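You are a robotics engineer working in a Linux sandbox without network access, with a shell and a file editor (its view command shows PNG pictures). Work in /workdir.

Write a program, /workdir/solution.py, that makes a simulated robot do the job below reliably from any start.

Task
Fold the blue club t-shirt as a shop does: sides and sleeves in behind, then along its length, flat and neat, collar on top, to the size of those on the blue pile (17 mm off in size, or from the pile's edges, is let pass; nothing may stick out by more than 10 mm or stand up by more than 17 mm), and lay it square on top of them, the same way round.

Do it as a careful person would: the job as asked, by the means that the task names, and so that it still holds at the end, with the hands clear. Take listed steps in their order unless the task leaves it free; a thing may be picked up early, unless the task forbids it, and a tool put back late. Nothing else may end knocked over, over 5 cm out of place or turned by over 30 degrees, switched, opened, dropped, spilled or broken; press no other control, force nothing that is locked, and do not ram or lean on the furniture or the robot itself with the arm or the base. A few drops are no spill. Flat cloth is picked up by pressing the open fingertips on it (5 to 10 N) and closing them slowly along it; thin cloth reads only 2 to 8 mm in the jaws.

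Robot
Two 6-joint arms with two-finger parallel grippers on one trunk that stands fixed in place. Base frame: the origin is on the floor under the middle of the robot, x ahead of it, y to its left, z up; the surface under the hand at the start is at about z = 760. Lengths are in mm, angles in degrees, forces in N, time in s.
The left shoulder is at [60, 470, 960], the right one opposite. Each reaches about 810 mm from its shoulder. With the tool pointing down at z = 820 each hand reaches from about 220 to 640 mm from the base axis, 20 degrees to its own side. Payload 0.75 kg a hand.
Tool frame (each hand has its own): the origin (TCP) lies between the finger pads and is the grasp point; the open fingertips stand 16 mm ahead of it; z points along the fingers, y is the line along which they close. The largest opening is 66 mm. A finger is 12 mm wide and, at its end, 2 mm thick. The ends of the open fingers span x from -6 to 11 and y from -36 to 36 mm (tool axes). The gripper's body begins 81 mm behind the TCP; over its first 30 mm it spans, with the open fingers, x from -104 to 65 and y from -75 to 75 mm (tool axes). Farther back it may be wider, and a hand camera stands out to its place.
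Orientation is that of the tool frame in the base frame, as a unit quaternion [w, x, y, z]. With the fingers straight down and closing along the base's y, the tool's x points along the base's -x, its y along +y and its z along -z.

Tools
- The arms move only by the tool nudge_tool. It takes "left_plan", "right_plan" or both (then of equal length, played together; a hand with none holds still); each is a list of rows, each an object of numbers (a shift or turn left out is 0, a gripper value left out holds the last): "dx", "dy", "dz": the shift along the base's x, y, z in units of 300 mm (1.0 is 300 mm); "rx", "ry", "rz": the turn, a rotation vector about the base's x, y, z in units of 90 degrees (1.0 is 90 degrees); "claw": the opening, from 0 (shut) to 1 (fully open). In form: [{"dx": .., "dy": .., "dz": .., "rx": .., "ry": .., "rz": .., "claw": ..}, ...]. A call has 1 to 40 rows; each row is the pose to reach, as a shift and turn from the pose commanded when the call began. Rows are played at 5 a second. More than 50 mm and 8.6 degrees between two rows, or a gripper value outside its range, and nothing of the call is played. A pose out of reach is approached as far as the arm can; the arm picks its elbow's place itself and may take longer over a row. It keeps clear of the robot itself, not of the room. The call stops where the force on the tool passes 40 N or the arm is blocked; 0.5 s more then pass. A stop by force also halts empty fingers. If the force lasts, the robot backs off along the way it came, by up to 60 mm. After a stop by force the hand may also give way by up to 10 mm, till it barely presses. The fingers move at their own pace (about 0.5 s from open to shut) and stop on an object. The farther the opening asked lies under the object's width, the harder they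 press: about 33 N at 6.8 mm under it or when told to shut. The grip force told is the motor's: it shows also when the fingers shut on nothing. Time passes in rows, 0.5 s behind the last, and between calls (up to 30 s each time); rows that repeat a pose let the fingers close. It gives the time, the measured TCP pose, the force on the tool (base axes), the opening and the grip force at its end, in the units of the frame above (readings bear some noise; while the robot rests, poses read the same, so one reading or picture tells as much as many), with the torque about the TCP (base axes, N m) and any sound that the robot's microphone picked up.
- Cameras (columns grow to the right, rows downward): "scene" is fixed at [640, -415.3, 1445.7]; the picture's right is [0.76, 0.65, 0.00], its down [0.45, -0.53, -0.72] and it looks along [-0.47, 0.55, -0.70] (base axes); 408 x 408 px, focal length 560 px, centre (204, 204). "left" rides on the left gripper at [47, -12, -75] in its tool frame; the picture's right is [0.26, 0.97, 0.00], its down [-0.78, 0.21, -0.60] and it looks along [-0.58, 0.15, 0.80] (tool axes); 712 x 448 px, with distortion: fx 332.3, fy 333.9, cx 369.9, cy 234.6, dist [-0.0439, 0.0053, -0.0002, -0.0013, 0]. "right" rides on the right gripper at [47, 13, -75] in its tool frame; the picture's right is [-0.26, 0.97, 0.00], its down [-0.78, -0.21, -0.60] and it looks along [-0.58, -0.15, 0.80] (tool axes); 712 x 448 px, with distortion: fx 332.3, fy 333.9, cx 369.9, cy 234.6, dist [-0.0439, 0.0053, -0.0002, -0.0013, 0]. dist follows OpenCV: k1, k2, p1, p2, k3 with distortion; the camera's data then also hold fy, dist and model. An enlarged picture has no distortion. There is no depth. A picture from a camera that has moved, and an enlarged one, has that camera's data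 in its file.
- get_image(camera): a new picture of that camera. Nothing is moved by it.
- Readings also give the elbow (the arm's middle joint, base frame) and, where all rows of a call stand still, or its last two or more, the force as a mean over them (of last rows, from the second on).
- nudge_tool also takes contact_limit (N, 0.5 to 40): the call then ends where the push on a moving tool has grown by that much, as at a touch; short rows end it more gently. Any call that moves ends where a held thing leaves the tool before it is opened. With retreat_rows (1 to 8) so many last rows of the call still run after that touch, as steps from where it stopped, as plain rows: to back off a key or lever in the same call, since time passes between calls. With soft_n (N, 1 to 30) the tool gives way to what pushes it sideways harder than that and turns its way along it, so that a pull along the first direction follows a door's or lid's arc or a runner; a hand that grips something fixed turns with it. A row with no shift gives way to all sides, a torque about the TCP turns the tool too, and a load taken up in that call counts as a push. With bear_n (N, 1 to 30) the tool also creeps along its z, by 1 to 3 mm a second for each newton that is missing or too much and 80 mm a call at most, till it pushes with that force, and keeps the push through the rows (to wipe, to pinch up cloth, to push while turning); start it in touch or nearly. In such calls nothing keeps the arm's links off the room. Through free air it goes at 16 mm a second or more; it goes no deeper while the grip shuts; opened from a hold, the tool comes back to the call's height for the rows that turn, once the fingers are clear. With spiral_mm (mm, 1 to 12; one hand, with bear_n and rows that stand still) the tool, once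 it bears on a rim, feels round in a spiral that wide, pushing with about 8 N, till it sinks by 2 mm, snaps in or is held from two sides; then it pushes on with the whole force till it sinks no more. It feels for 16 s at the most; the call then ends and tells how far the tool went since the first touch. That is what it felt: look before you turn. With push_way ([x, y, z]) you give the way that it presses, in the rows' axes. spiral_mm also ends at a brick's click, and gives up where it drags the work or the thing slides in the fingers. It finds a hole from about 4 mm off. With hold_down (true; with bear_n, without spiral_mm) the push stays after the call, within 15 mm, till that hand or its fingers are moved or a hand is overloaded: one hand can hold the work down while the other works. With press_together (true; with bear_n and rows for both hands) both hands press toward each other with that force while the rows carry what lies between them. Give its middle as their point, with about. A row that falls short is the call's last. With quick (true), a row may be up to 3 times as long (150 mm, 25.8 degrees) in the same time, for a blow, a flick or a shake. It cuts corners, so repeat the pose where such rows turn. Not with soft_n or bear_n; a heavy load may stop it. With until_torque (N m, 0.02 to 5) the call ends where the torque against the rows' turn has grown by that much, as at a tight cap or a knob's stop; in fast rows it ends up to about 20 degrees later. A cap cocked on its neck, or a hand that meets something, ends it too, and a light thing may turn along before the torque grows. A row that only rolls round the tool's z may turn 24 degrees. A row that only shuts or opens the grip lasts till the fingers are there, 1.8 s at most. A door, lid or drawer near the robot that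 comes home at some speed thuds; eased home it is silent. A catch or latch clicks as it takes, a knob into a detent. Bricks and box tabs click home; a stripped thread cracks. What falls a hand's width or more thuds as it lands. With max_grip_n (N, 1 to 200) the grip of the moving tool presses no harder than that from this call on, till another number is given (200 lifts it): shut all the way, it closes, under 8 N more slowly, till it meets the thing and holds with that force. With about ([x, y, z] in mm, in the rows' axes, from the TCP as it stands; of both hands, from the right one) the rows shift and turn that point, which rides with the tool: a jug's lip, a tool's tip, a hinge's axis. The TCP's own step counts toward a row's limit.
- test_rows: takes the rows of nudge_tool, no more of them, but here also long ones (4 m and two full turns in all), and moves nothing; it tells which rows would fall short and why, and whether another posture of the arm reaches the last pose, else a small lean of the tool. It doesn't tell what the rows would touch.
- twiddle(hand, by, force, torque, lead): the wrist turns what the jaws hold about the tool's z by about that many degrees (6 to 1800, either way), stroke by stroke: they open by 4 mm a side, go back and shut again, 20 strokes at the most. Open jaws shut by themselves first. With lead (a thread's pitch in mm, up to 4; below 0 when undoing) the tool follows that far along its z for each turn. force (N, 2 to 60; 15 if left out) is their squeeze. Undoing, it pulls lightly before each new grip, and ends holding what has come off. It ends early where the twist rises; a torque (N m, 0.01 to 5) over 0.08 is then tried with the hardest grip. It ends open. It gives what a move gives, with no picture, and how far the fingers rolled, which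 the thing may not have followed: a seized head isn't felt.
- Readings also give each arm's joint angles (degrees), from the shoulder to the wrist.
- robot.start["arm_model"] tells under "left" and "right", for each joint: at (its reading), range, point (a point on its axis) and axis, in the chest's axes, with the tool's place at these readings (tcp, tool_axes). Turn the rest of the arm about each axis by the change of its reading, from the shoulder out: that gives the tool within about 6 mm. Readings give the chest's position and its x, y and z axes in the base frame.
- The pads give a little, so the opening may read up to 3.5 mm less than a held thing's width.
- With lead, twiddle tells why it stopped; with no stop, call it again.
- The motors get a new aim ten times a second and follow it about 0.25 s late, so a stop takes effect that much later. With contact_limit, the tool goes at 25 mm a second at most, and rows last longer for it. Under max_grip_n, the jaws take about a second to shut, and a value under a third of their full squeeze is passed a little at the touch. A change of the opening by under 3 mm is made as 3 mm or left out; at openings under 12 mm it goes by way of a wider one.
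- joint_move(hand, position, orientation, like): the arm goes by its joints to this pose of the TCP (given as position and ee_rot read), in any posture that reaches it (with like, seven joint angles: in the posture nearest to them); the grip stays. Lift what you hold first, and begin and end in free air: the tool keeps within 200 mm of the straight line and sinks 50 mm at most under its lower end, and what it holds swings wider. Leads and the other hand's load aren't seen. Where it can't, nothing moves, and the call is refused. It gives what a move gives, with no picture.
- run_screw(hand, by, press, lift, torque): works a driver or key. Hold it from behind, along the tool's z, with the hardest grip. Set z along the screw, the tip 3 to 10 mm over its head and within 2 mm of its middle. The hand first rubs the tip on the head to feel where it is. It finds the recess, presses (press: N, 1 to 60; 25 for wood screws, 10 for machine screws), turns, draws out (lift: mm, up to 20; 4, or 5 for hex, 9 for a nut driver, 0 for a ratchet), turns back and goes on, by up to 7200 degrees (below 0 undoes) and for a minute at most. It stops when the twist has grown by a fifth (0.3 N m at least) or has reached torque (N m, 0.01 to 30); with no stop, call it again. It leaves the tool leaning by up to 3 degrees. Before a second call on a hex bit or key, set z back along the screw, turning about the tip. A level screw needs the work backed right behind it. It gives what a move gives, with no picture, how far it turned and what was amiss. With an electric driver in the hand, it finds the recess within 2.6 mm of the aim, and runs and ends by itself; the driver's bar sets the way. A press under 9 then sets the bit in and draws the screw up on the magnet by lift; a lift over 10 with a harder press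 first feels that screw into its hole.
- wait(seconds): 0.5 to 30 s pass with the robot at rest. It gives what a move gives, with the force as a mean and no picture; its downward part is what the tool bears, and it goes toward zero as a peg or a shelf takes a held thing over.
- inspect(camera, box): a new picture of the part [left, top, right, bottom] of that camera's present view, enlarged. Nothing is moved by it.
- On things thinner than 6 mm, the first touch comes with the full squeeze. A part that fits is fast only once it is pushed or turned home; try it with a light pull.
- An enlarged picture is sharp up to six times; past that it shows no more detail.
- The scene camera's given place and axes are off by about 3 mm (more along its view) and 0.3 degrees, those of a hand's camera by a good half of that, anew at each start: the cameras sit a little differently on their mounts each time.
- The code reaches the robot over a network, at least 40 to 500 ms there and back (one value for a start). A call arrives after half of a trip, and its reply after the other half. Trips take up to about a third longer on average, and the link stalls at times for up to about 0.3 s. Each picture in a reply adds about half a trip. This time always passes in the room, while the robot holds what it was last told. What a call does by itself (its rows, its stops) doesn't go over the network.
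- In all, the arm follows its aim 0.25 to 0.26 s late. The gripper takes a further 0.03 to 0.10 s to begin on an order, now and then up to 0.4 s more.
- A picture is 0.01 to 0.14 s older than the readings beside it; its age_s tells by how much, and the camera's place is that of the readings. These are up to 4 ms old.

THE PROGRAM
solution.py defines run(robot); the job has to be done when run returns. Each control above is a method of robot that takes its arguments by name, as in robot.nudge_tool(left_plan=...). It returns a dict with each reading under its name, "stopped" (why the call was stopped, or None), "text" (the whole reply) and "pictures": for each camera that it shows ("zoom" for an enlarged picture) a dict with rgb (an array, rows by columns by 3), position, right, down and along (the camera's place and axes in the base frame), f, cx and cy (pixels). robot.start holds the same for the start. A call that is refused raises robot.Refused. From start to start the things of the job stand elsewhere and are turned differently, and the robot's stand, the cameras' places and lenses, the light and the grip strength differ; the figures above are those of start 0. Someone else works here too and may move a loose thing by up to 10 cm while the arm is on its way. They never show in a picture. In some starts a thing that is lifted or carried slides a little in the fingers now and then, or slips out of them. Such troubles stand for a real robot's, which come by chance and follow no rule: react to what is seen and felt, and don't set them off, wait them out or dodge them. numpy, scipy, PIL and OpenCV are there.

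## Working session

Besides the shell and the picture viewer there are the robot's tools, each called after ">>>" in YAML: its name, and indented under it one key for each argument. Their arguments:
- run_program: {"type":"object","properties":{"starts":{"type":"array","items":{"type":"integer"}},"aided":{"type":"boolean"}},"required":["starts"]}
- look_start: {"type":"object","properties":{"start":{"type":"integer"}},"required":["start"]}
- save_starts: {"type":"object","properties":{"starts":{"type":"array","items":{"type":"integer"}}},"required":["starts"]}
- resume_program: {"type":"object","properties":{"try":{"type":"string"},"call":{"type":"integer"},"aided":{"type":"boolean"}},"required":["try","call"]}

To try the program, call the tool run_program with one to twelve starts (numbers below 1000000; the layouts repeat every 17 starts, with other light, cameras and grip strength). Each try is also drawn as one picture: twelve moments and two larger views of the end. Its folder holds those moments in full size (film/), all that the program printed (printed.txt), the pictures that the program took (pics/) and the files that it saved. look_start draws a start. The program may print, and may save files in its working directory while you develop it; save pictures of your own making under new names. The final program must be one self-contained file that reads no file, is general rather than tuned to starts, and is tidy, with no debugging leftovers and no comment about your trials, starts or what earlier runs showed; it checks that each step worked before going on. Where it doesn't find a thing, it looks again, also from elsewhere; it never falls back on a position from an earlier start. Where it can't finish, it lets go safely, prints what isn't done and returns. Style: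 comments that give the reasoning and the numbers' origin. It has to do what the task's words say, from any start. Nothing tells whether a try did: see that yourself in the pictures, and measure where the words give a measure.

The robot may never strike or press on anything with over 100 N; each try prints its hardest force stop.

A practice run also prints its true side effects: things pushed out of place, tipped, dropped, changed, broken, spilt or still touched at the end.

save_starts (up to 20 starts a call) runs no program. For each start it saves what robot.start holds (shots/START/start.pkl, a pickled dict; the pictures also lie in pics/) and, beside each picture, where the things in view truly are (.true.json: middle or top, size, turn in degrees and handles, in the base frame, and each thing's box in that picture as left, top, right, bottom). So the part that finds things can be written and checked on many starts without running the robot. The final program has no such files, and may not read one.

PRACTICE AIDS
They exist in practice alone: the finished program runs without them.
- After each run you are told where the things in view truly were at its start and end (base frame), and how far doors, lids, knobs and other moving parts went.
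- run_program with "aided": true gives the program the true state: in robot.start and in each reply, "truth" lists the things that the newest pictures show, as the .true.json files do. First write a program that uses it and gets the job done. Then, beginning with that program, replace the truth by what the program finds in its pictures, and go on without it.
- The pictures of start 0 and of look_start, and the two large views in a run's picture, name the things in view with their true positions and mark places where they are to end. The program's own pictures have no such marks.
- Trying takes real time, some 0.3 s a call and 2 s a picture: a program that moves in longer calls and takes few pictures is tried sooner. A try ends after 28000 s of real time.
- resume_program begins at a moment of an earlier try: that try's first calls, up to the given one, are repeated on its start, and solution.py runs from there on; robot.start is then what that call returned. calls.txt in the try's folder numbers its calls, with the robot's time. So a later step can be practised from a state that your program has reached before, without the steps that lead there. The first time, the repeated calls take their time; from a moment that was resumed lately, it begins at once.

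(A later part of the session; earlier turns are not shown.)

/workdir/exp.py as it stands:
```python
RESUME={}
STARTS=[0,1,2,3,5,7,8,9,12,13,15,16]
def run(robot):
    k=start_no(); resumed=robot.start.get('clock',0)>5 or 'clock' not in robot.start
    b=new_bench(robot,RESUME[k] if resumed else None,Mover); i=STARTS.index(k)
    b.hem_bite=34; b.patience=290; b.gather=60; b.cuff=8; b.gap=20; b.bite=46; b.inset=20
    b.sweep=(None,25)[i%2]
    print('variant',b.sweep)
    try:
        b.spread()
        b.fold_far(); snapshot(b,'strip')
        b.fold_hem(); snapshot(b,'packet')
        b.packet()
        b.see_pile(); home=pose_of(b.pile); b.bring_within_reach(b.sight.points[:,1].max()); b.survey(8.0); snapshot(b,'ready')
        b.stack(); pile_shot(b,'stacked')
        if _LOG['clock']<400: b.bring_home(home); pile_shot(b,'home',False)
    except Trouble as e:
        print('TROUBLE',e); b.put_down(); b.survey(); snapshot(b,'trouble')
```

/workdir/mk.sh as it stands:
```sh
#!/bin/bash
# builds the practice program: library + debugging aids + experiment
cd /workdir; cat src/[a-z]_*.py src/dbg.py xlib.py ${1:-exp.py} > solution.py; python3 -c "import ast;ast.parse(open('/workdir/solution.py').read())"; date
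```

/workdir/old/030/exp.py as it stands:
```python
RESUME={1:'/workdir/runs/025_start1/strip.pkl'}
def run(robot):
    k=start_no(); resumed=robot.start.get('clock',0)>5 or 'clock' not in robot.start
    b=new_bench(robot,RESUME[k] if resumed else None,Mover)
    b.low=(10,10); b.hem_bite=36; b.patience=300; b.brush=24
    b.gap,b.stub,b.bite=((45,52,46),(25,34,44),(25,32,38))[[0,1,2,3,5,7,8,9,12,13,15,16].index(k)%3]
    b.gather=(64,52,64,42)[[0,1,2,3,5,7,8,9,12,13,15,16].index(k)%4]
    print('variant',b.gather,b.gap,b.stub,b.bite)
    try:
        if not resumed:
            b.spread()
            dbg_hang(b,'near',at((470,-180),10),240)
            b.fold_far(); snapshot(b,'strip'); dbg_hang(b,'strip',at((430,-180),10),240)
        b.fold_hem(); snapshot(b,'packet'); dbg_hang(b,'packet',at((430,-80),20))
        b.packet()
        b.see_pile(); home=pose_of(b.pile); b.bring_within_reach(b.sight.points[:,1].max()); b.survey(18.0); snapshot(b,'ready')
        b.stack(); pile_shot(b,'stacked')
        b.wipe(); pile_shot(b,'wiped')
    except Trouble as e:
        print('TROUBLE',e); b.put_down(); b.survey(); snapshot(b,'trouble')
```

```bash
cd /workdir && cat src/f_fold.py src/g_pile.py
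```

```text
# ---------------------------------------------------------------- spreading and folding

HALF_WIDTH = 92.0
PACKET_LENGTH = 222.0
HEM_PINCH, SHOULDER = np.array([12.0, 149.0]), np.array([361.0, 158.0])
DOWN_SLEEVE = unit(SLEEVE_TIP - SHIRT[4])


class Folder(Bench):

    def left_bound(self):
        """The y up to which the shirt and the left hand may go without touching the pile."""
        return min(self.pile(PILE_OUTLINE)[:, 1].min() - 55, 60.0)

    def line_out(self, pick):
        """Lay the shirt in a line to the right, from the first tip that `pick` names and the right hand reaches."""
        def choose():
            return next(filter(None, (self.stances({"right": (spot, bearing(out))}) for spot, out in pick())), None)

        self.take(choose, {"right": 42.0})
        self.lay_line(np.array([self.edge + 150, 15.0]), np.array([self.edge + 170, -505.0]))
        self.survey()

    def line_ends(self):
        return self.stances({hand: (spot, bearing(out)) for hand, (spot, out) in zip(HANDS, self.sight.ends())})

    def diagonal(self):
        """A shirt that was laid by both sleeves has its hem flat and far: the poses that take the hem's
        left corner, or the side as near to it as the arm reaches, and the right sleeve. Else None."""
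        lie = Lie(self.sight, cut(SHIRT, (200, 0), (1, 0)))
        print('DBG T', round(lie.misfit, 1), round(lie.frame.angle))
        if lie.misfit > 4.5 or abs(wrap(lie.frame.angle - 180)) > 30:
            return None
        tip, out = self.sight.tip(heading(-110))
        spots = (lie.frame((d, -HEM_PINCH[1] + 4)) for d in np.arange(HEM_PINCH[0], 150, 8))
        return next(filter(None, (self.stances({"left": (spot, -40), "right": (tip, bearing(out))}, 40) for spot in spots)), None)

    def open_out(self, choose):
        """Take the shirt by two far tips and lay it toward the robot: a sleeve comes to lie flat on the far side."""
        self.take(choose, both(36.0))
        left, right = (self.rig.pose(hand).tip[:2] for hand in HANDS)
        lying, laid = Frame(left, bearing(right - left)), Frame((max(self.edge + 20, 270.0), self.left_bound()), -90)
        hold = Hold(self, lying)
        d = hold.d
        hold.move((lying, d, 0, 70), (laid, d, 365, 370), stay=3)
        hold.move((laid, d, 365, 345), (laid, d, 30, 32), (laid, d, 0, 20), step=30)
        self.let_go(both(30.0))
        self.survey()

    def hem_spot(self, frame, side, radius):
        """Where to pinch the hem's corner on this side; None if it isn't within `radius` of its place."""
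        corner = np.array([0, SHIRT_SIDE])
        found = self.sight.corner(frame(corner * (1, side)), unit((-1, side)) @ frame.axes, radius)
        return None if found is None else found + ((HEM_PINCH - corner) * (1, side)) @ frame.axes

    def far_side(self):
        """The lie of a far side that is flat, with its hem on the left, and the poses that take it; else None."""
        lie, side = flat_side(self.sight) or (None, 0)
        if side == 1 and abs(wrap(lie.frame.angle + 90)) < 75:
            frame = lie.frame
            poses = self.stances({"left": (self.hem_spot(frame, 1, 75), frame.angle),
                                  "right": (frame(SHOULDER + DOWN_SLEEVE * self.gather / 2), frame.angle + bearing(DOWN_SLEEVE) - 90)}, wrap(-90 - frame.angle))
            return poses and (lie, poses)
        return None

    def turn_over(self):
        """Hang the shirt by the hem's corner and the shoulder of its far side and lay it toward the robot.

        If it comes to lie on its face, that side is folded over at once, and True is returned.
        """
        lies = []

        def choose():
            lie, poses = self.far_side() or (None, None)
            lies.append(lie)
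            return poses

        openings = {"left": 34.0, "right": self.gather}
        self.take(choose, openings)
        lying, fold = lies[-1].frame, lies[-1].front
        laid = Frame((max(self.edge + 117, 390.0), 5.0) if fold else (max(self.edge + 140, 400.0), min(self.left_bound(), 40.0)), -90)
        hold = Hold(self, lying)
        d = HEM_PINCH[0] + np.array([0, min(SHOULDER[0] - HEM_PINCH[0] + 3, np.ptp(hold.d) + 40)])
        print('DBG side hold', hold.d, hold.n, d)
        middle = Frame((lying((0, SHIRT_SIDE)) + laid((0, 215))) / 2, -90 + wrap(lying.angle + 90) / 2)
        drop = np.array([0, 24])
        hold.move((lying, hold.d, hold.n - drop, 60), (middle, d, 0, 250 + drop), (laid, d, (215, 270), 405 + drop), stay=3)
        lay = (laid, d, (215, 270), 385 + drop), (laid, d, 185, 288 + drop), (laid, d, -70, 65 + drop)
        if fold:
            hold.move(*lay, (laid, d, (-122, -140), (40, 55)), step=25)
            hold.lower(*((laid, d, n, height) for n, height in (((-92, -88), (42, 62)), ((-68, -35), (32, 50)), ((-54, 0), (20, 34)), ((-50, -4), (10, 13)))))
            dbg_hang(self, 'over', at(laid((200, 0)), 30), 240)
        else:
            hold.move(*lay, (laid, d, -135 - drop, 20), step=25)
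        self.let_go(openings)
        self.survey()
        return fold

    def near_fold(self, frame):
        """How far from the shirt's middle the near fold lies, at the hem and at the sleeve's tip, and how crooked it is."""
        ds = np.arange(20.0, 380, 10)
        widths = np.array([self.sight.reach(frame((d, -HALF_WIDTH)), -frame.axes[1], 45) + HALF_WIDTH for d in ds])
        line = np.polyfit(ds, widths, 1)
        return np.polyval(line, (HEM_PINCH[0], SLEEVE_TIP[0])), np.abs(widths - np.polyval(line, ds)).max()

    def half_folded(self):
        """The lie of the shirt on its face with a neat near fold; None if it lies otherwise."""
        lie = Lie(self.sight, cut(SHIRT, (0, -70), (0, -1)))
        widths, crooked = self.near_fold(lie.frame)
        print('DBG half', round(lie.misfit, 1), lie.front, lie.frame.origin, round(lie.frame.angle), widths, round(crooked))
        neat = lie.misfit < 4.3 and np.abs(widths - (82, 88)).max() < 20 and crooked < 12
        return lie if neat and not lie.front else None

    def loose_tips(self):
        """The tip that stands off from the line last held, as hanging from that one unrolls the rest; then others."""
        sight = self.sight
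        (left, _), (right, _) = sight.ends()
        way = across(unit(left - right))
        off = (sight.points - left) @ way
        return [sight.tip(way * np.sign(off.max() + off.min()))] + self.right_tips()

    def right_tips(self):
        return [self.sight.tip(heading(way), 18) for way in (-90, -135, 180)]

    def sleeve_tips(self):
        """The tip of a sleeve that lies flat, if there is one."""
        lie, side = flat_side(self.sight) or (None, 0)
        return [(lie.frame((SLEEVE_TIP - (3, 14)) * (1, side)), np.array([0, side]) @ lie.frame.axes)] if lie else []

    def spread(self):
        """Work the heap open till it lies face down with its near side folded in."""
        for round in range(12):
            if _LOG['clock'] > self.patience: break
            try:
                if self.far_side():
                    done = self.turn_over() and self.half_folded()
                    snapshot(self, 'b%d_turn' % round)
                    if done:
                        return
                    continue
                if self.diagonal():
                    self.open_out(self.diagonal)
                    snapshot(self, 'b%d_diag' % round)
                    continue
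                if self.sleeve_tips():
                    self.line_out(lambda: self.sleeve_tips() + self.right_tips())
                else:
                    self.line_out(self.loose_tips if round else self.right_tips)
                    snapshot(self, 'b%d_first' % round, state=False)
                    self.line_out(lambda: self.sight.ends())
                snapshot(self, 'b%d_line' % round, state=False)
                self.open_out(self.line_ends)
                snapshot(self, 'b%d_open' % round)
            except Trouble as trouble:
                print('TROUBLE', trouble)
                self.put_down()
                self.survey()
                snapshot(self, 'b%d_trouble' % round, state=False)
        raise Trouble("the shirt could not be spread out")

    def fold_far(self):
        """Roll the far side over, low, by the hem's corner and the sleeve's tip, till the strip is as wide as the pile."""
        frames = []

        def choose():
            lie = self.half_folded()
            if lie is None:
                raise Trouble("the near fold has come undone")
            frame = lie.frame
            frames.append(frame)
            tip = self.sight.corner(frame(SLEEVE_TIP), unit((0.2, 1)) @ frame.axes, 32)
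            return self.stances({"left": (self.hem_spot(frame, 1, 32), frame.angle),
                                 "right": (None if tip is None else tip + (-5, -self.cuff) @ frame.axes, frame.angle)})

        self.take(choose, both(32.0))
        frame = frames[-1]
        hold = Hold(self, frame)
        d, fold = hold.d + (-1, 4), np.array([165, 180]) - self.near_fold(frame)[0] + (14, 19)
        print('DBG far', 'hold', hold.d, hold.n, 'fold', fold)
        flap = hold.n - fold
        hold.lower(*((frame, d, fold + flap * share, height) for share, height in
                     ((0.9, (20, 30)), (0.45, (36, 65)), (0, (42, 78)), (-0.55, (32, 58)), (-1, (10, 19)))))
        self.let_go(both(32.0), -frame.axes[1])
        self.survey(8.0)

    def sides(self, frame, ds):
        """The n of the folded shirt's two sides at each d: the right one, then the left one."""
        return np.array([[side * (self.sight.reach(frame((d, side * 85)), frame.axes[1] * side, 50) + 85) for side in (-1, 1)] for d in ds])

    def end(self, frame, d, way, ns):
        """The d of the folded shirt's end near `d` at each n; `way` is 1 toward the collar, else -1."""
        return np.array([d + way * self.sight.reach(frame((d, n)), frame.axes[0] * way, 55) for n in ns])

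    def centred(self, frame, ds):
        """The frame moved onto the line midway between the sides."""
        slope, offset = np.polyfit(ds, self.sides(frame, ds).mean(1), 1)
        return Frame(frame((0, offset)), frame.angle + np.degrees(slope))

    def strip(self):
        """The frame of the shirt with both sides folded in, from the middle of its hem; its collar is on the right."""
        frame = Lie(self.sight, between(86, -86), whole=True).frame
        frame = frame if abs(wrap(frame.angle + 90)) < 90 else Frame(frame((SHIRT_LENGTH - 10, 0)), frame.angle + 180)
        ds = np.arange(20, 381, 20)
        frame = self.centred(frame, ds)
        sides, ns = self.sides(frame, ds), np.arange(-60, 61, 10)
        print('DBG strip', frame.origin, round(frame.angle), 'widths', np.ptp(sides, axis=1)[::3], 'hem', self.end(frame, 0, -1, ns)[::3],
              'collar', self.end(frame, 410, 1, np.arange(-75, 76, 15)))
        if np.abs(sides).max() > 103 or np.abs(sides[ds > 200]).min() < 70:
            raise Trouble("the sides are not folded in straight")
        return frame

    def fold_hem(self):
        """Lift the hem, draw the strip toward the middle of the table by it, and lay the hem on the shoulders."""
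        frames = []

        def choose():
            frame = self.strip()
            frames.append(frame)
            ns = self.sides(frame, (15, 25, 35)).mean(0) + (14, -14)
            return self.stances({hand: (frame((d + 12, n)), frame.angle + 90) for hand, d, n in zip(HANDS, self.end(frame, 0, -1, ns), ns)})

        self.take(choose, both(self.hem_bite), 1.2)
        lying, ns, ds = frames[-1], np.arange(-75.0, 76, 5), np.arange(320.0, 385, 4)
        ends = self.end(lying, 410, 1, ns)
        shoulders, top = np.vstack([np.c_[ends, ns]] + [np.c_[ds, side] for side in self.sides(lying, ds).T]), ends.mean()
        hold = Hold(self, lying)
        # The pinch that lies farther in has less cloth below it; both must pull alike, or the strip swerves.
        n, ahead = hold.n + (-2, 2), hold.d - hold.d.mean()
        laid = Frame(lying((lying((top, 0))[1] + 188, 0)), lying.angle)
        print('DBG hem', 'hold', hold.d, hold.n, 'laid', laid.origin, laid.angle, 'top', top)
        hold.move((lying, hold.d, n, 45), (lying, ahead - 25, n, 120), (laid, 92 + 0.7 * ahead, n, 190 - 0.7 * ahead), step=22, stay=1)
        hold.move(*((laid, d, n, height - 0.7 * ahead) for d, height in ((125, 178), (200, 150), (280, 110))), step=22)
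        views = self.look(HANDS)
        dump_views('hemmid', views, laid=(laid.origin, laid.angle), edge=self.edge, shoulders=shoulders)
        laid = self.slid(laid, shoulders, views)
        land = top - self.gap - 28 - ahead / 2
        hold.lower((laid, land - 25, n, 60), (laid, land, n, 22), step=22)
        self.let_go(both(self.hem_bite), laid.axes[0])
        self.survey(8.0)

    def slid(self, frame, outline, views):
        """The frame moved to where these views show the outline, which is that of an end toward the collar."""
        blue, seen = blue_in(views, 5.0)
        depth, known = depth_in(shrink(grow(blue, 2), 2)), shrink(seen, 3)
        shifts = np.mgrid[-45:46:1.5, -30:31:3].reshape(2, -1).T
        points = frame(outline + shifts[:, None])
        off = np.where(sample(known, points) > 0.5, np.minimum(np.abs(sample(depth, points)), 8), 4).mean(1)
        best = np.argmin(off + 0.02 * np.abs(shifts[:, 1]))
        print('DBG slid', shifts[best], off[best])
        return Frame(frame(shifts[best]), frame.angle)

    def packet(self):
        """The frame of the folded shirt, from the middle of its fold toward the collar, and its length."""
        box = mirrored([(0, 90), (PACKET_LENGTH - 10, 90)])
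        frame = Lie(self.sight, box, whole=True).frame
        frame = Frame(frame(box.mean(0)), -90 + wrap(2 * (frame.angle + 90)) / 2)
        ds, ns = np.arange(-80, 71, 10), np.arange(-60, 61, 10)
        frame = self.centred(frame, ds)
        fold, collar, sides = self.end(frame, -110, -1, ns), self.end(frame, 110, 1, ns), self.sides(frame, ds)
        print('DBG packet', frame.origin, round(frame.angle), 'width', np.ptp(sides, axis=1)[::3], 'fold', fold[::3], 'collar', collar)
        length = collar.max() - fold.mean()
        if not 200 < length < 255 or np.abs(sides).max() > 105:
            raise Trouble("the folded shirt is not of the pile's size")
        return Frame(frame((fold.mean(), 0)), frame.angle), length

# ---------------------------------------------------------------- the pile

SHARPEST = 0.24   # degrees a millimetre: two fingertips steer the pile round a radius of 240 mm


def pushed(poses, face, length, turn):
    """Where piles (rows of x, y, angle) get by an arc; `face` is the push's way from the collar's, in degrees."""
    way = np.radians(poses[..., 2] + face + turn / 2)
    return poses + np.stack(np.broadcast_arrays(length * np.cos(way), length * np.sin(way), turn), -1)


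def points_of(poses, points):
    """Points of the pile for each of many poses: an array of poses by points by x and y."""
    cos, sin = (f(np.radians(poses[:, 2:])) for f in (np.cos, np.sin))
    d, n = np.asarray(points, float).T
    return np.stack([poses[:, :1] + d * cos - n * sin, poses[:, 1:2] + d * sin + n * cos], -1)


def pose_of(frame):
    return np.r_[frame.origin, wrap(frame.angle)]


class Mover(Folder):

    def see_pile(self):
        """Find the pile afresh from straight above it."""
        views = []
        for turn in (40, -40):
            self.rig.go({"left": self.rig.arms["left"].gaze(at(self.pile.origin, PILE_TOP), turn, -15, 420)})
            views += self.look(["left"])
        self.pile_views = views
        frame = find_pile(views)
        if frame is None:
            raise Trouble("the pile is not in view")
        self.set_pile(frame)
        print('DBG pile', pose_of(frame), pile_truth())

    def push(self, face, length, turn):
        """Push the pile along an arc with both open fingertips, low on one of its sides."""
        rig, start = self.rig, pose_of(self.pile)
        half = (PILE_WIDTH if face % 180 else PILE_LENGTH) / 2 + 8
        self.set_pile(None)

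        def behind(share, gap, height):
            pile = pushed(start, face, length * share, turn * share)
            tip = at(pile[:2] - heading(pile[2] + face) * (half + gap), height)
            # Pushing toward its own shoulder the hand goes backward, as the wrist can't roll that far.
            facing = pile[2] + face
            backward = abs(wrap(facing - bearing(tip - rig.arms["left"].shoulder))) > 125
            return {"left": Pose(tip, tool_axes(facing + 180 * backward, 0 if backward else 10), JAWS)}

        rig.go(behind(0, 35, 120), behind(0, 35, 18))
        rig.settle({"left": behind(0, 30, 3)["left"].tip}, 2, 1)
        shares = np.linspace(0, 1, 2 + int(length / 20))
        for part in np.array_split(shares, 1 + int(length / 90)):
            rig.go(*(behind(share, 0, 3) for share in part), step=12, fine=True)
        rig.go(behind(1, 25, 8), behind(1, 35, 120))
        end = pushed(start, face, length, turn)
        print('DBG pushed', face, length, turn, end)
        self.set_pile(Frame(end[:2], end[2]))

    def next_push(self, miss, barred):
        """The first of the one or two pushes that leave the least `miss` (mm, for rows of poses)."""
        legs = np.array([(face, length, length * SHARPEST * steer) for face in (0, 90, 180, 270)
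                         for length in np.arange(0, 310, 10.0) for steer in np.linspace(-1, 1, 9 if length else 1)])
        effort = 0.02 * legs[:, 1] + 0.05 * np.abs(legs[:, 2]) + 3 * (legs[:, 1] > 0)
        first = pushed(pose_of(self.pile), *legs.T)
        best = (np.inf, None)
        for i in np.flatnonzero((barred(first) <= 0) & (legs[:, 1] > 0)):
            ends = pushed(first[i], *legs.T)
            best = min(best, (effort[i] + np.min(effort + miss(ends) + np.maximum(barred(ends), 0)), i))
        return legs[best[1]]

    def bring_within_reach(self, left_end):
        shoulder = self.rig.arms["right"].shoulder[:2]
        box = mirrored([(-111, 92), (111, 92)])

        def barred(poses):
            corners = points_of(poses, box)
            return np.maximum(self.edge + 10 - corners[..., 0].min(1), left_end + 30 - corners[..., 1].min(1))

        def miss(poses, reach=715.0):
            return np.maximum(np.linalg.norm(points_of(poses, [(70, -66)])[:, 0] - shoulder, axis=1) - reach, 0)

        for _ in range(5):
            if miss(pose_of(self.pile)[None], 745.0)[0] <= 0:
                return
            self.push(*self.next_push(miss, barred))
            self.see_pile()
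        raise Trouble("the pile could not be brought within reach")

    def stack(self):
        packets = []

        def choose():
            frame, length = self.packet()
            packets.append((frame, length))
            ns = np.clip(self.sides(frame, length - np.array([70, 60, 50])).mean(0) + (21, -21), -68, 68)
            ds = [self.end(frame, length - 12, 1, n + np.array([-6, 0, 6])).mean() - self.inset for n in ns]
            return self.stances({hand: (frame((d, n)), frame.angle + 90) for hand, d, n in zip(HANDS, ds, ns)},
                                wrap(self.pile.angle + 180 - frame.angle) + 35, 90)

        self.take(choose, both(self.bite), 1.5, -1.0)
        (lying, length), pile = packets[-1], self.pile
        hold = Hold(self, lying)
        n, free = hold.n + (-2, 2), hold.d - self.bite / 2 + 4
        print('DBG flip hold', hold.d, hold.n, 'length', length, 'free', free)
        # From the fold's place on the pile toward the robot: the packet is laid at negative d, on its other face.
        laid = Frame(pile((-length / 2, 0)), pile.angle + 180)
        middle = Frame((lying.origin + laid.origin) / 2, lying.angle + wrap(laid.angle - lying.angle) / 2)
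        hold.move((lying, hold.d - 5, n, 45), (lying, 0.7 * free, n, 0.8 * free), (lying, 0.35 * free, n, free + 20),
                  (lying, 30, n, free + PILE_TOP + 25), step=20, stay=1)
        hold.move((middle, 20, n, free + PILE_TOP + 25), (laid, 0, n, free + PILE_TOP + 15), step=22, stay=3)
        dbg_hang(self, 'hang')
        hold.lower(*((laid, -free * ahead, n, PILE_TOP + free * up + 15) for ahead, up in
                     ((0.05, 0.9), (0.4, 0.78), (0.72, 0.5), (0.92, 0.22), (1.0, 0.03))))
        dump_views('laid', self.look(HANDS), edge=self.edge)
        self.let_go(both(self.bite), pile.axes[0])

    def bring_home(self, home):
        box = mirrored([(-111, 92), (111, 92)])

        def barred(poses):
            return self.edge + 5 - points_of(poses, box)[..., 0].min(1)

        def miss(poses):
            return np.linalg.norm(poses[:, :2] - home[:2], axis=1) + 1.5 * np.abs(wrap(poses[:, 2] - home[2]))

        for _ in range(3):
            if miss(pose_of(self.pile)[None])[0] <= 30:
                return
            self.push(*self.next_push(miss, barred))
            self.see_pile()
```

```bash
cd /workdir && cat src/dbg.py xlib.py st.sh
```

```text
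import pickle, time, os
np.set_printoptions(precision=1, suppress=True, linewidth=160)
_LOG = dict(n=0, t0=time.time(), truth=None, clock=0)
class Spy:
    def __init__(s, robot):
        s._r = robot; s.start = robot.start; s.Refused = robot.Refused; s.calls = 0
        _LOG['truth'] = robot.start.get('truth')
    def __getattr__(s, name):
        fn = getattr(s._r, name)
        def call(**kw):
            t = time.time(); r = fn(**kw); s.calls += 1; _LOG['calls'] = _LOG.get('calls', 0) + 1
            if r.get('truth'): _LOG['truth'] = r['truth'] + [t for t in _LOG['truth'] or [] if t['name'] not in [u['name'] for u in r['truth']]]
            if 'left_position' in r:
                _LOG['clock'] = r['clock']
                hs = [h for h in HANDS if h + '_plan' in kw] or HANDS
                extra = [l for l in r['text'].split('\n') if not l.startswith(('left_', 'right_', 'chest', 'clock', 'left joints', 'right joints'))]
                opts = {k: v for k, v in kw.items() if not k.endswith('_plan')}
                print(f"   #{_LOG['calls']} t={r['clock']} real={time.time()-t:.0f} n={len(kw.get(hs[0]+'_plan', []))} {opts or ''}",
                      *[f"{h[0]}:{r[h+'_position']} w={r[h+'_grip_width']} F={r[h+'_ft_force']}" for h in hs], ' | '.join(extra)[:260], *([r[h+'_joint angles'] for h in hs] if 'out of reach' in r['text'] else []))
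            return r
        return call
def shirt_truth():
    for t in _LOG['truth'] or []:
        if t['name'].startswith('blue'): return t
def save_state(name, obj):
    pickle.dump((obj, _LOG.get('calls', 0)), open(name + '.pkl', 'wb'))
def save_top(name, views, marks=(), height=0.0):
    im, _ = top_view(views, height)
    im = np.ascontiguousarray(im[..., ::-1])
    for k, p in enumerate(marks):
        c = tuple(np.int32(np.round(to_cells(p))))
        cv2.circle(im, c, 3, [(0,255,0),(0,255,255),(255,0,255),(255,255,0),(255,255,255)][k % 5], -1)
    im = np.ascontiguousarray(im[::-1, ::-1])
    for y in range(-700, 700, 100): cv2.putText(im, str(y), (int(999 - (y + 810) / CELL) - 12, 515), 0, 0.35, (255, 255, 255), 1)
    for x in range(200, 900, 100): cv2.putText(im, str(x), (200, int(519 - (x - 150) / CELL) + 4), 0, 0.35, (255, 255, 255), 1)
    cv2.imwrite(name + '.png', im[40:, 195:930])

def dump_rig(rig, name='state', **extra):
    d = dict(sum=rig.map.sum, weight=rig.map.weight, model=_LOG['model'], calls=_LOG.get('calls', 0), extra=extra,
             arms={h: dict(a.__dict__, aim=a.aim.__dict__) for h, a in rig.arms.items()})
    pickle.dump(d, open(name + '.pkl', 'wb')); print('state', name, 'after call', d['calls'])
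def new_rig(robot, path=None):
    robot = Spy(robot)
    if path is None:
        _LOG['model'] = {k: robot.start[k] for k in ('arm_model', 'chest position')}
        return Rig(robot)
    d = pickle.load(open(path, 'rb'))
    _LOG['model'] = d['model']; _LOG['calls'] = d['calls']
    st = dict(robot.start)
    if 'left_position' not in st: st = dict(robot.wait(seconds=0.5))
    st.update(d['model']); robot.start = st
    rig = Rig(robot)
    rig.map = TableMap.__new__(TableMap); rig.map.sum, rig.map.weight = d['sum'], d['weight']
    for h, a in d['arms'].items():
        if isinstance(a, dict): rig.arms[h].__dict__.update(a); rig.arms[h].aim = Pose(**a['aim'])
        else: rig.arms[h].sightings, rig.arms[h].moves, rig.arms[h].aim = a[0], a[1], Pose(*a[2])
    rig.extra = d['extra']
    return rig
def dump_views(name, views, **extra):
    pickle.dump(([v.__dict__ for v in views], _LOG['truth'], extra), open(name + '.views', 'wb'))
def start_no():
    import re
    m = re.search(r'start(\d+)', os.getcwd()); return int(m.group(1)) if m else -1
import builtins
_F = open('log.txt', 'a', buffering=1) if os.path.basename(os.getcwd()) != 'workdir' else None
def print(*a, **k): builtins.print(*a, **k, file=_F)
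def pile_truth():
    T=sorted([t for t in _LOG['truth'] or [] if t['name'].startswith('folded')],key=lambda t:-t['centre'][2])
    return [(np.array(t['centre'][:2]),t['yaw']+90,t['tilt'],t['centre'][2]) for t in T]
def snapshot(b,name,marks=(),lines=(),state=True):
    """top picture + views + resumable state"""
    s=b.sight; t=shirt_truth()
    tm=(t['own_corners']+[t['neck']]) if t else []
    if t: print(name,'truth',np.array(tm).tolist(),'top',t['top_z'],'open',t['lies_open'])
    im,_=top_view(s.views,6); im=np.ascontiguousarray(im[...,::-1])
    for c in cv2.findContours(s.cloth.astype(np.uint8),cv2.RETR_EXTERNAL,cv2.CHAIN_APPROX_SIMPLE)[0]: cv2.polylines(im,[c],True,(0,255,255),1)
    for l in lines: cv2.polylines(im,[np.int32(np.round(to_cells(np.array(l))))],True,(255,0,255),1)
    for k,p in enumerate(tm): cv2.circle(im,tuple(np.int32(np.round(to_cells(np.array(p))))),3,[(0,255,0),(0,255,255),(255,0,255),(255,255,0),(255,255,255)][k%5],-1)
    for p in marks: cv2.drawMarker(im,tuple(np.int32(np.round(to_cells(np.array(p))))),(0,0,255),cv2.MARKER_CROSS,9,2)
    r0=int((b.edge-70-150)/CELL); im=np.ascontiguousarray(im[r0:r0+400,110:760][::-1,::-1])
    cv2.putText(im,f"{start_no()} {name} e={b.edge:.0f} t={_LOG['clock']:.0f}",(4,392),0,0.6,(0,255,255),1)
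    cv2.imwrite(name+'.png',im)
    dump_views(name,s.views,edge=b.edge,pile=(b.pile.origin,b.pile.angle))
    if state:
        rig=b.rig
        d=dict(sum=rig.map.sum,weight=rig.map.weight,model=_LOG['model'],calls=_LOG.get('calls',0),edge=b.edge,pile=(b.pile.origin,b.pile.angle),views=[v.__dict__ for v in s.views],truth=_LOG['truth'],
               arms={h:dict(a.__dict__,aim=a.aim.__dict__,pile=None) for h,a in rig.arms.items()})
        pickle.dump(d,open(name+'.pkl','wb')); print('state',name,'after call',d['calls'])
def new_bench(robot,path=None,cls=None):
    robot=Spy(robot); cls=cls or Bench
    if path is None:
        _LOG['model']={k:robot.start[k] for k in ('arm_model','chest position')}
        return cls(robot)
    d=pickle.load(open(path,'rb')); _LOG['model']=d['model']; _LOG['calls']=d['calls']; _LOG['truth']=d['truth']
    st=dict(robot.start)
    if 'left_position' not in st: st=dict(robot.wait(seconds=0.5))
    st.update(d['model']); robot.start=st
    b=cls.__new__(cls); b.rig=rig=Rig(robot); b.edge=d['edge']
    rig.map=TableMap.__new__(TableMap); rig.map.sum,rig.map.weight=d['sum'],d['weight']
    for h,a in d['arms'].items(): rig.arms[h].__dict__.update(a); rig.arms[h].aim=Pose(**a['aim'])
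    b.set_pile(Frame(*d['pile'])); V=[]
    for x in d['views']: v=View.__new__(View); v.__dict__.update(x); V.append(v)
    b.sight=Sight(V,b.pile)
    return b
def zoom(b,name,p,half=230):
    v=View(b.rig.robot.start['pictures']['scene'],'scene') if 'scene' in b.rig.robot.start.get('pictures',{}) else View(b.rig.robot.get_image(camera='scene')['pictures']['scene'],'scene')
    c=v.project(np.array(p,float)); r=half*560/norm(np.array(p)-v.place)
    c=np.clip(c,r,408-r) if r<204 else np.array([204,204]); r=min(r,204)
    im=b.rig.robot.inspect(camera='scene',box=[int(c[0]-r),int(c[1]-r),int(c[0]+r),int(c[1]+r)])['pictures']['zoom']['rgb']
    im=np.ascontiguousarray(np.asarray(im)[...,::-1]); cv2.putText(im,f"{start_no()} {name}",(4,im.shape[0]-8),0,0.8,(0,255,255),2); cv2.imwrite('z_'+name+'.png',im)
def dbg_hang(b,name,p=None,half=170):
    if p is None: p=np.mean([b.rig.pose(h).tip for h in HANDS],0); p[2]=(p[2]+TABLE_Z+20)/2
    zoom(b,name,p,half)
    t=shirt_truth()
    if t: print(name,'own',np.array(t['own_corners']+[t['neck']]).astype(int).tolist(),'top',t['top_z'],'w',[b.rig.arms[h].opening for h in HANDS])
def pile_shot(b,name,side=True):
    b.rig.go({'right':outlook(OVER_PILE)['right']})
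    V=[]; arm=b.rig.arms['left']; c=at(b.pile.origin,PILE_TOP+25)
    for turn,lean,dist in ((30,-15,380),(30,0,380)):
        b.rig.go({'left':arm.gaze(c,turn,lean,dist)}); V+=b.look(['left'])
    if side:
        b.rig.go({'left':Pose(at(b.pile((0,250)),75),tool_axes(b.pile.angle-95,42),JAWS)}); V+=b.look(['left'])
        b.rig.go({'left':b.rig.pose('left').shifted(UP*100)})
    dump_views(name,V,edge=b.edge,pile=(b.pile.origin,b.pile.angle))
    t=shirt_truth(); p,a,_,_=pile_truth()[0]; F=Frame(p,a)
    print(name,'pile',pile_truth(),'seen',pose_of(b.pile)); print(name,'corners',F.local(np.array(t['corners'])).round().tolist(),'neck',F.local(np.array(t['neck'])),'top',t['top_z'])
    im,_=top_view(V[:1],62); im=np.ascontiguousarray(im[...,::-1])
    M=np.float32([to_cells(F((150,150))),to_cells(F((150,-150))),to_cells(F((-150,150)))])
    im=cv2.warpAffine(im,cv2.getAffineTransform(M,np.float32([(0,0),(450,0),(0,450)])),(450,450),flags=cv2.INTER_CUBIC)
    cv2.rectangle(im,(int(1.5*(150-94.5)),int(1.5*(150-114.5))),(int(1.5*(150+94.5)),int(1.5*(150+114.5))),(0,255,255),1)
    cv2.putText(im,f"{start_no()} {name} top={t['top_z']-802:.0f}",(4,442),0,0.6,(0,255,255),2); cv2.imwrite(name+'.png',im)
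    if side: cv2.imwrite(name+'_side.png',V[2].rgb[::-1,::-1,::-1])
#!/bin/bash
cd /workdir; date; for d in $(ls -d runs/$1_start* | sort -V); do echo "${d#runs/}: $(grep -h '^variant\|^[a-z0-9_]* truth\|TROUBLE\|^[a-z]* corners' $d/log.txt | sed 's/ truth.*//; s/ corners.*//' | cut -c1-90 | tr '\n' ' ')"; done
```

```bash
cd /workdir && sed -i 's/np.mgrid\[-45:46:1.5, -30:31:3\]/np.mgrid[-45:46:1.5, -45:46:3]/' src/f_fold.py && mkdir -p old/031 && cp src/* exp.py xlib.py old/031/ && ./mk.sh
```

```text
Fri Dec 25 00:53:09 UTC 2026
```

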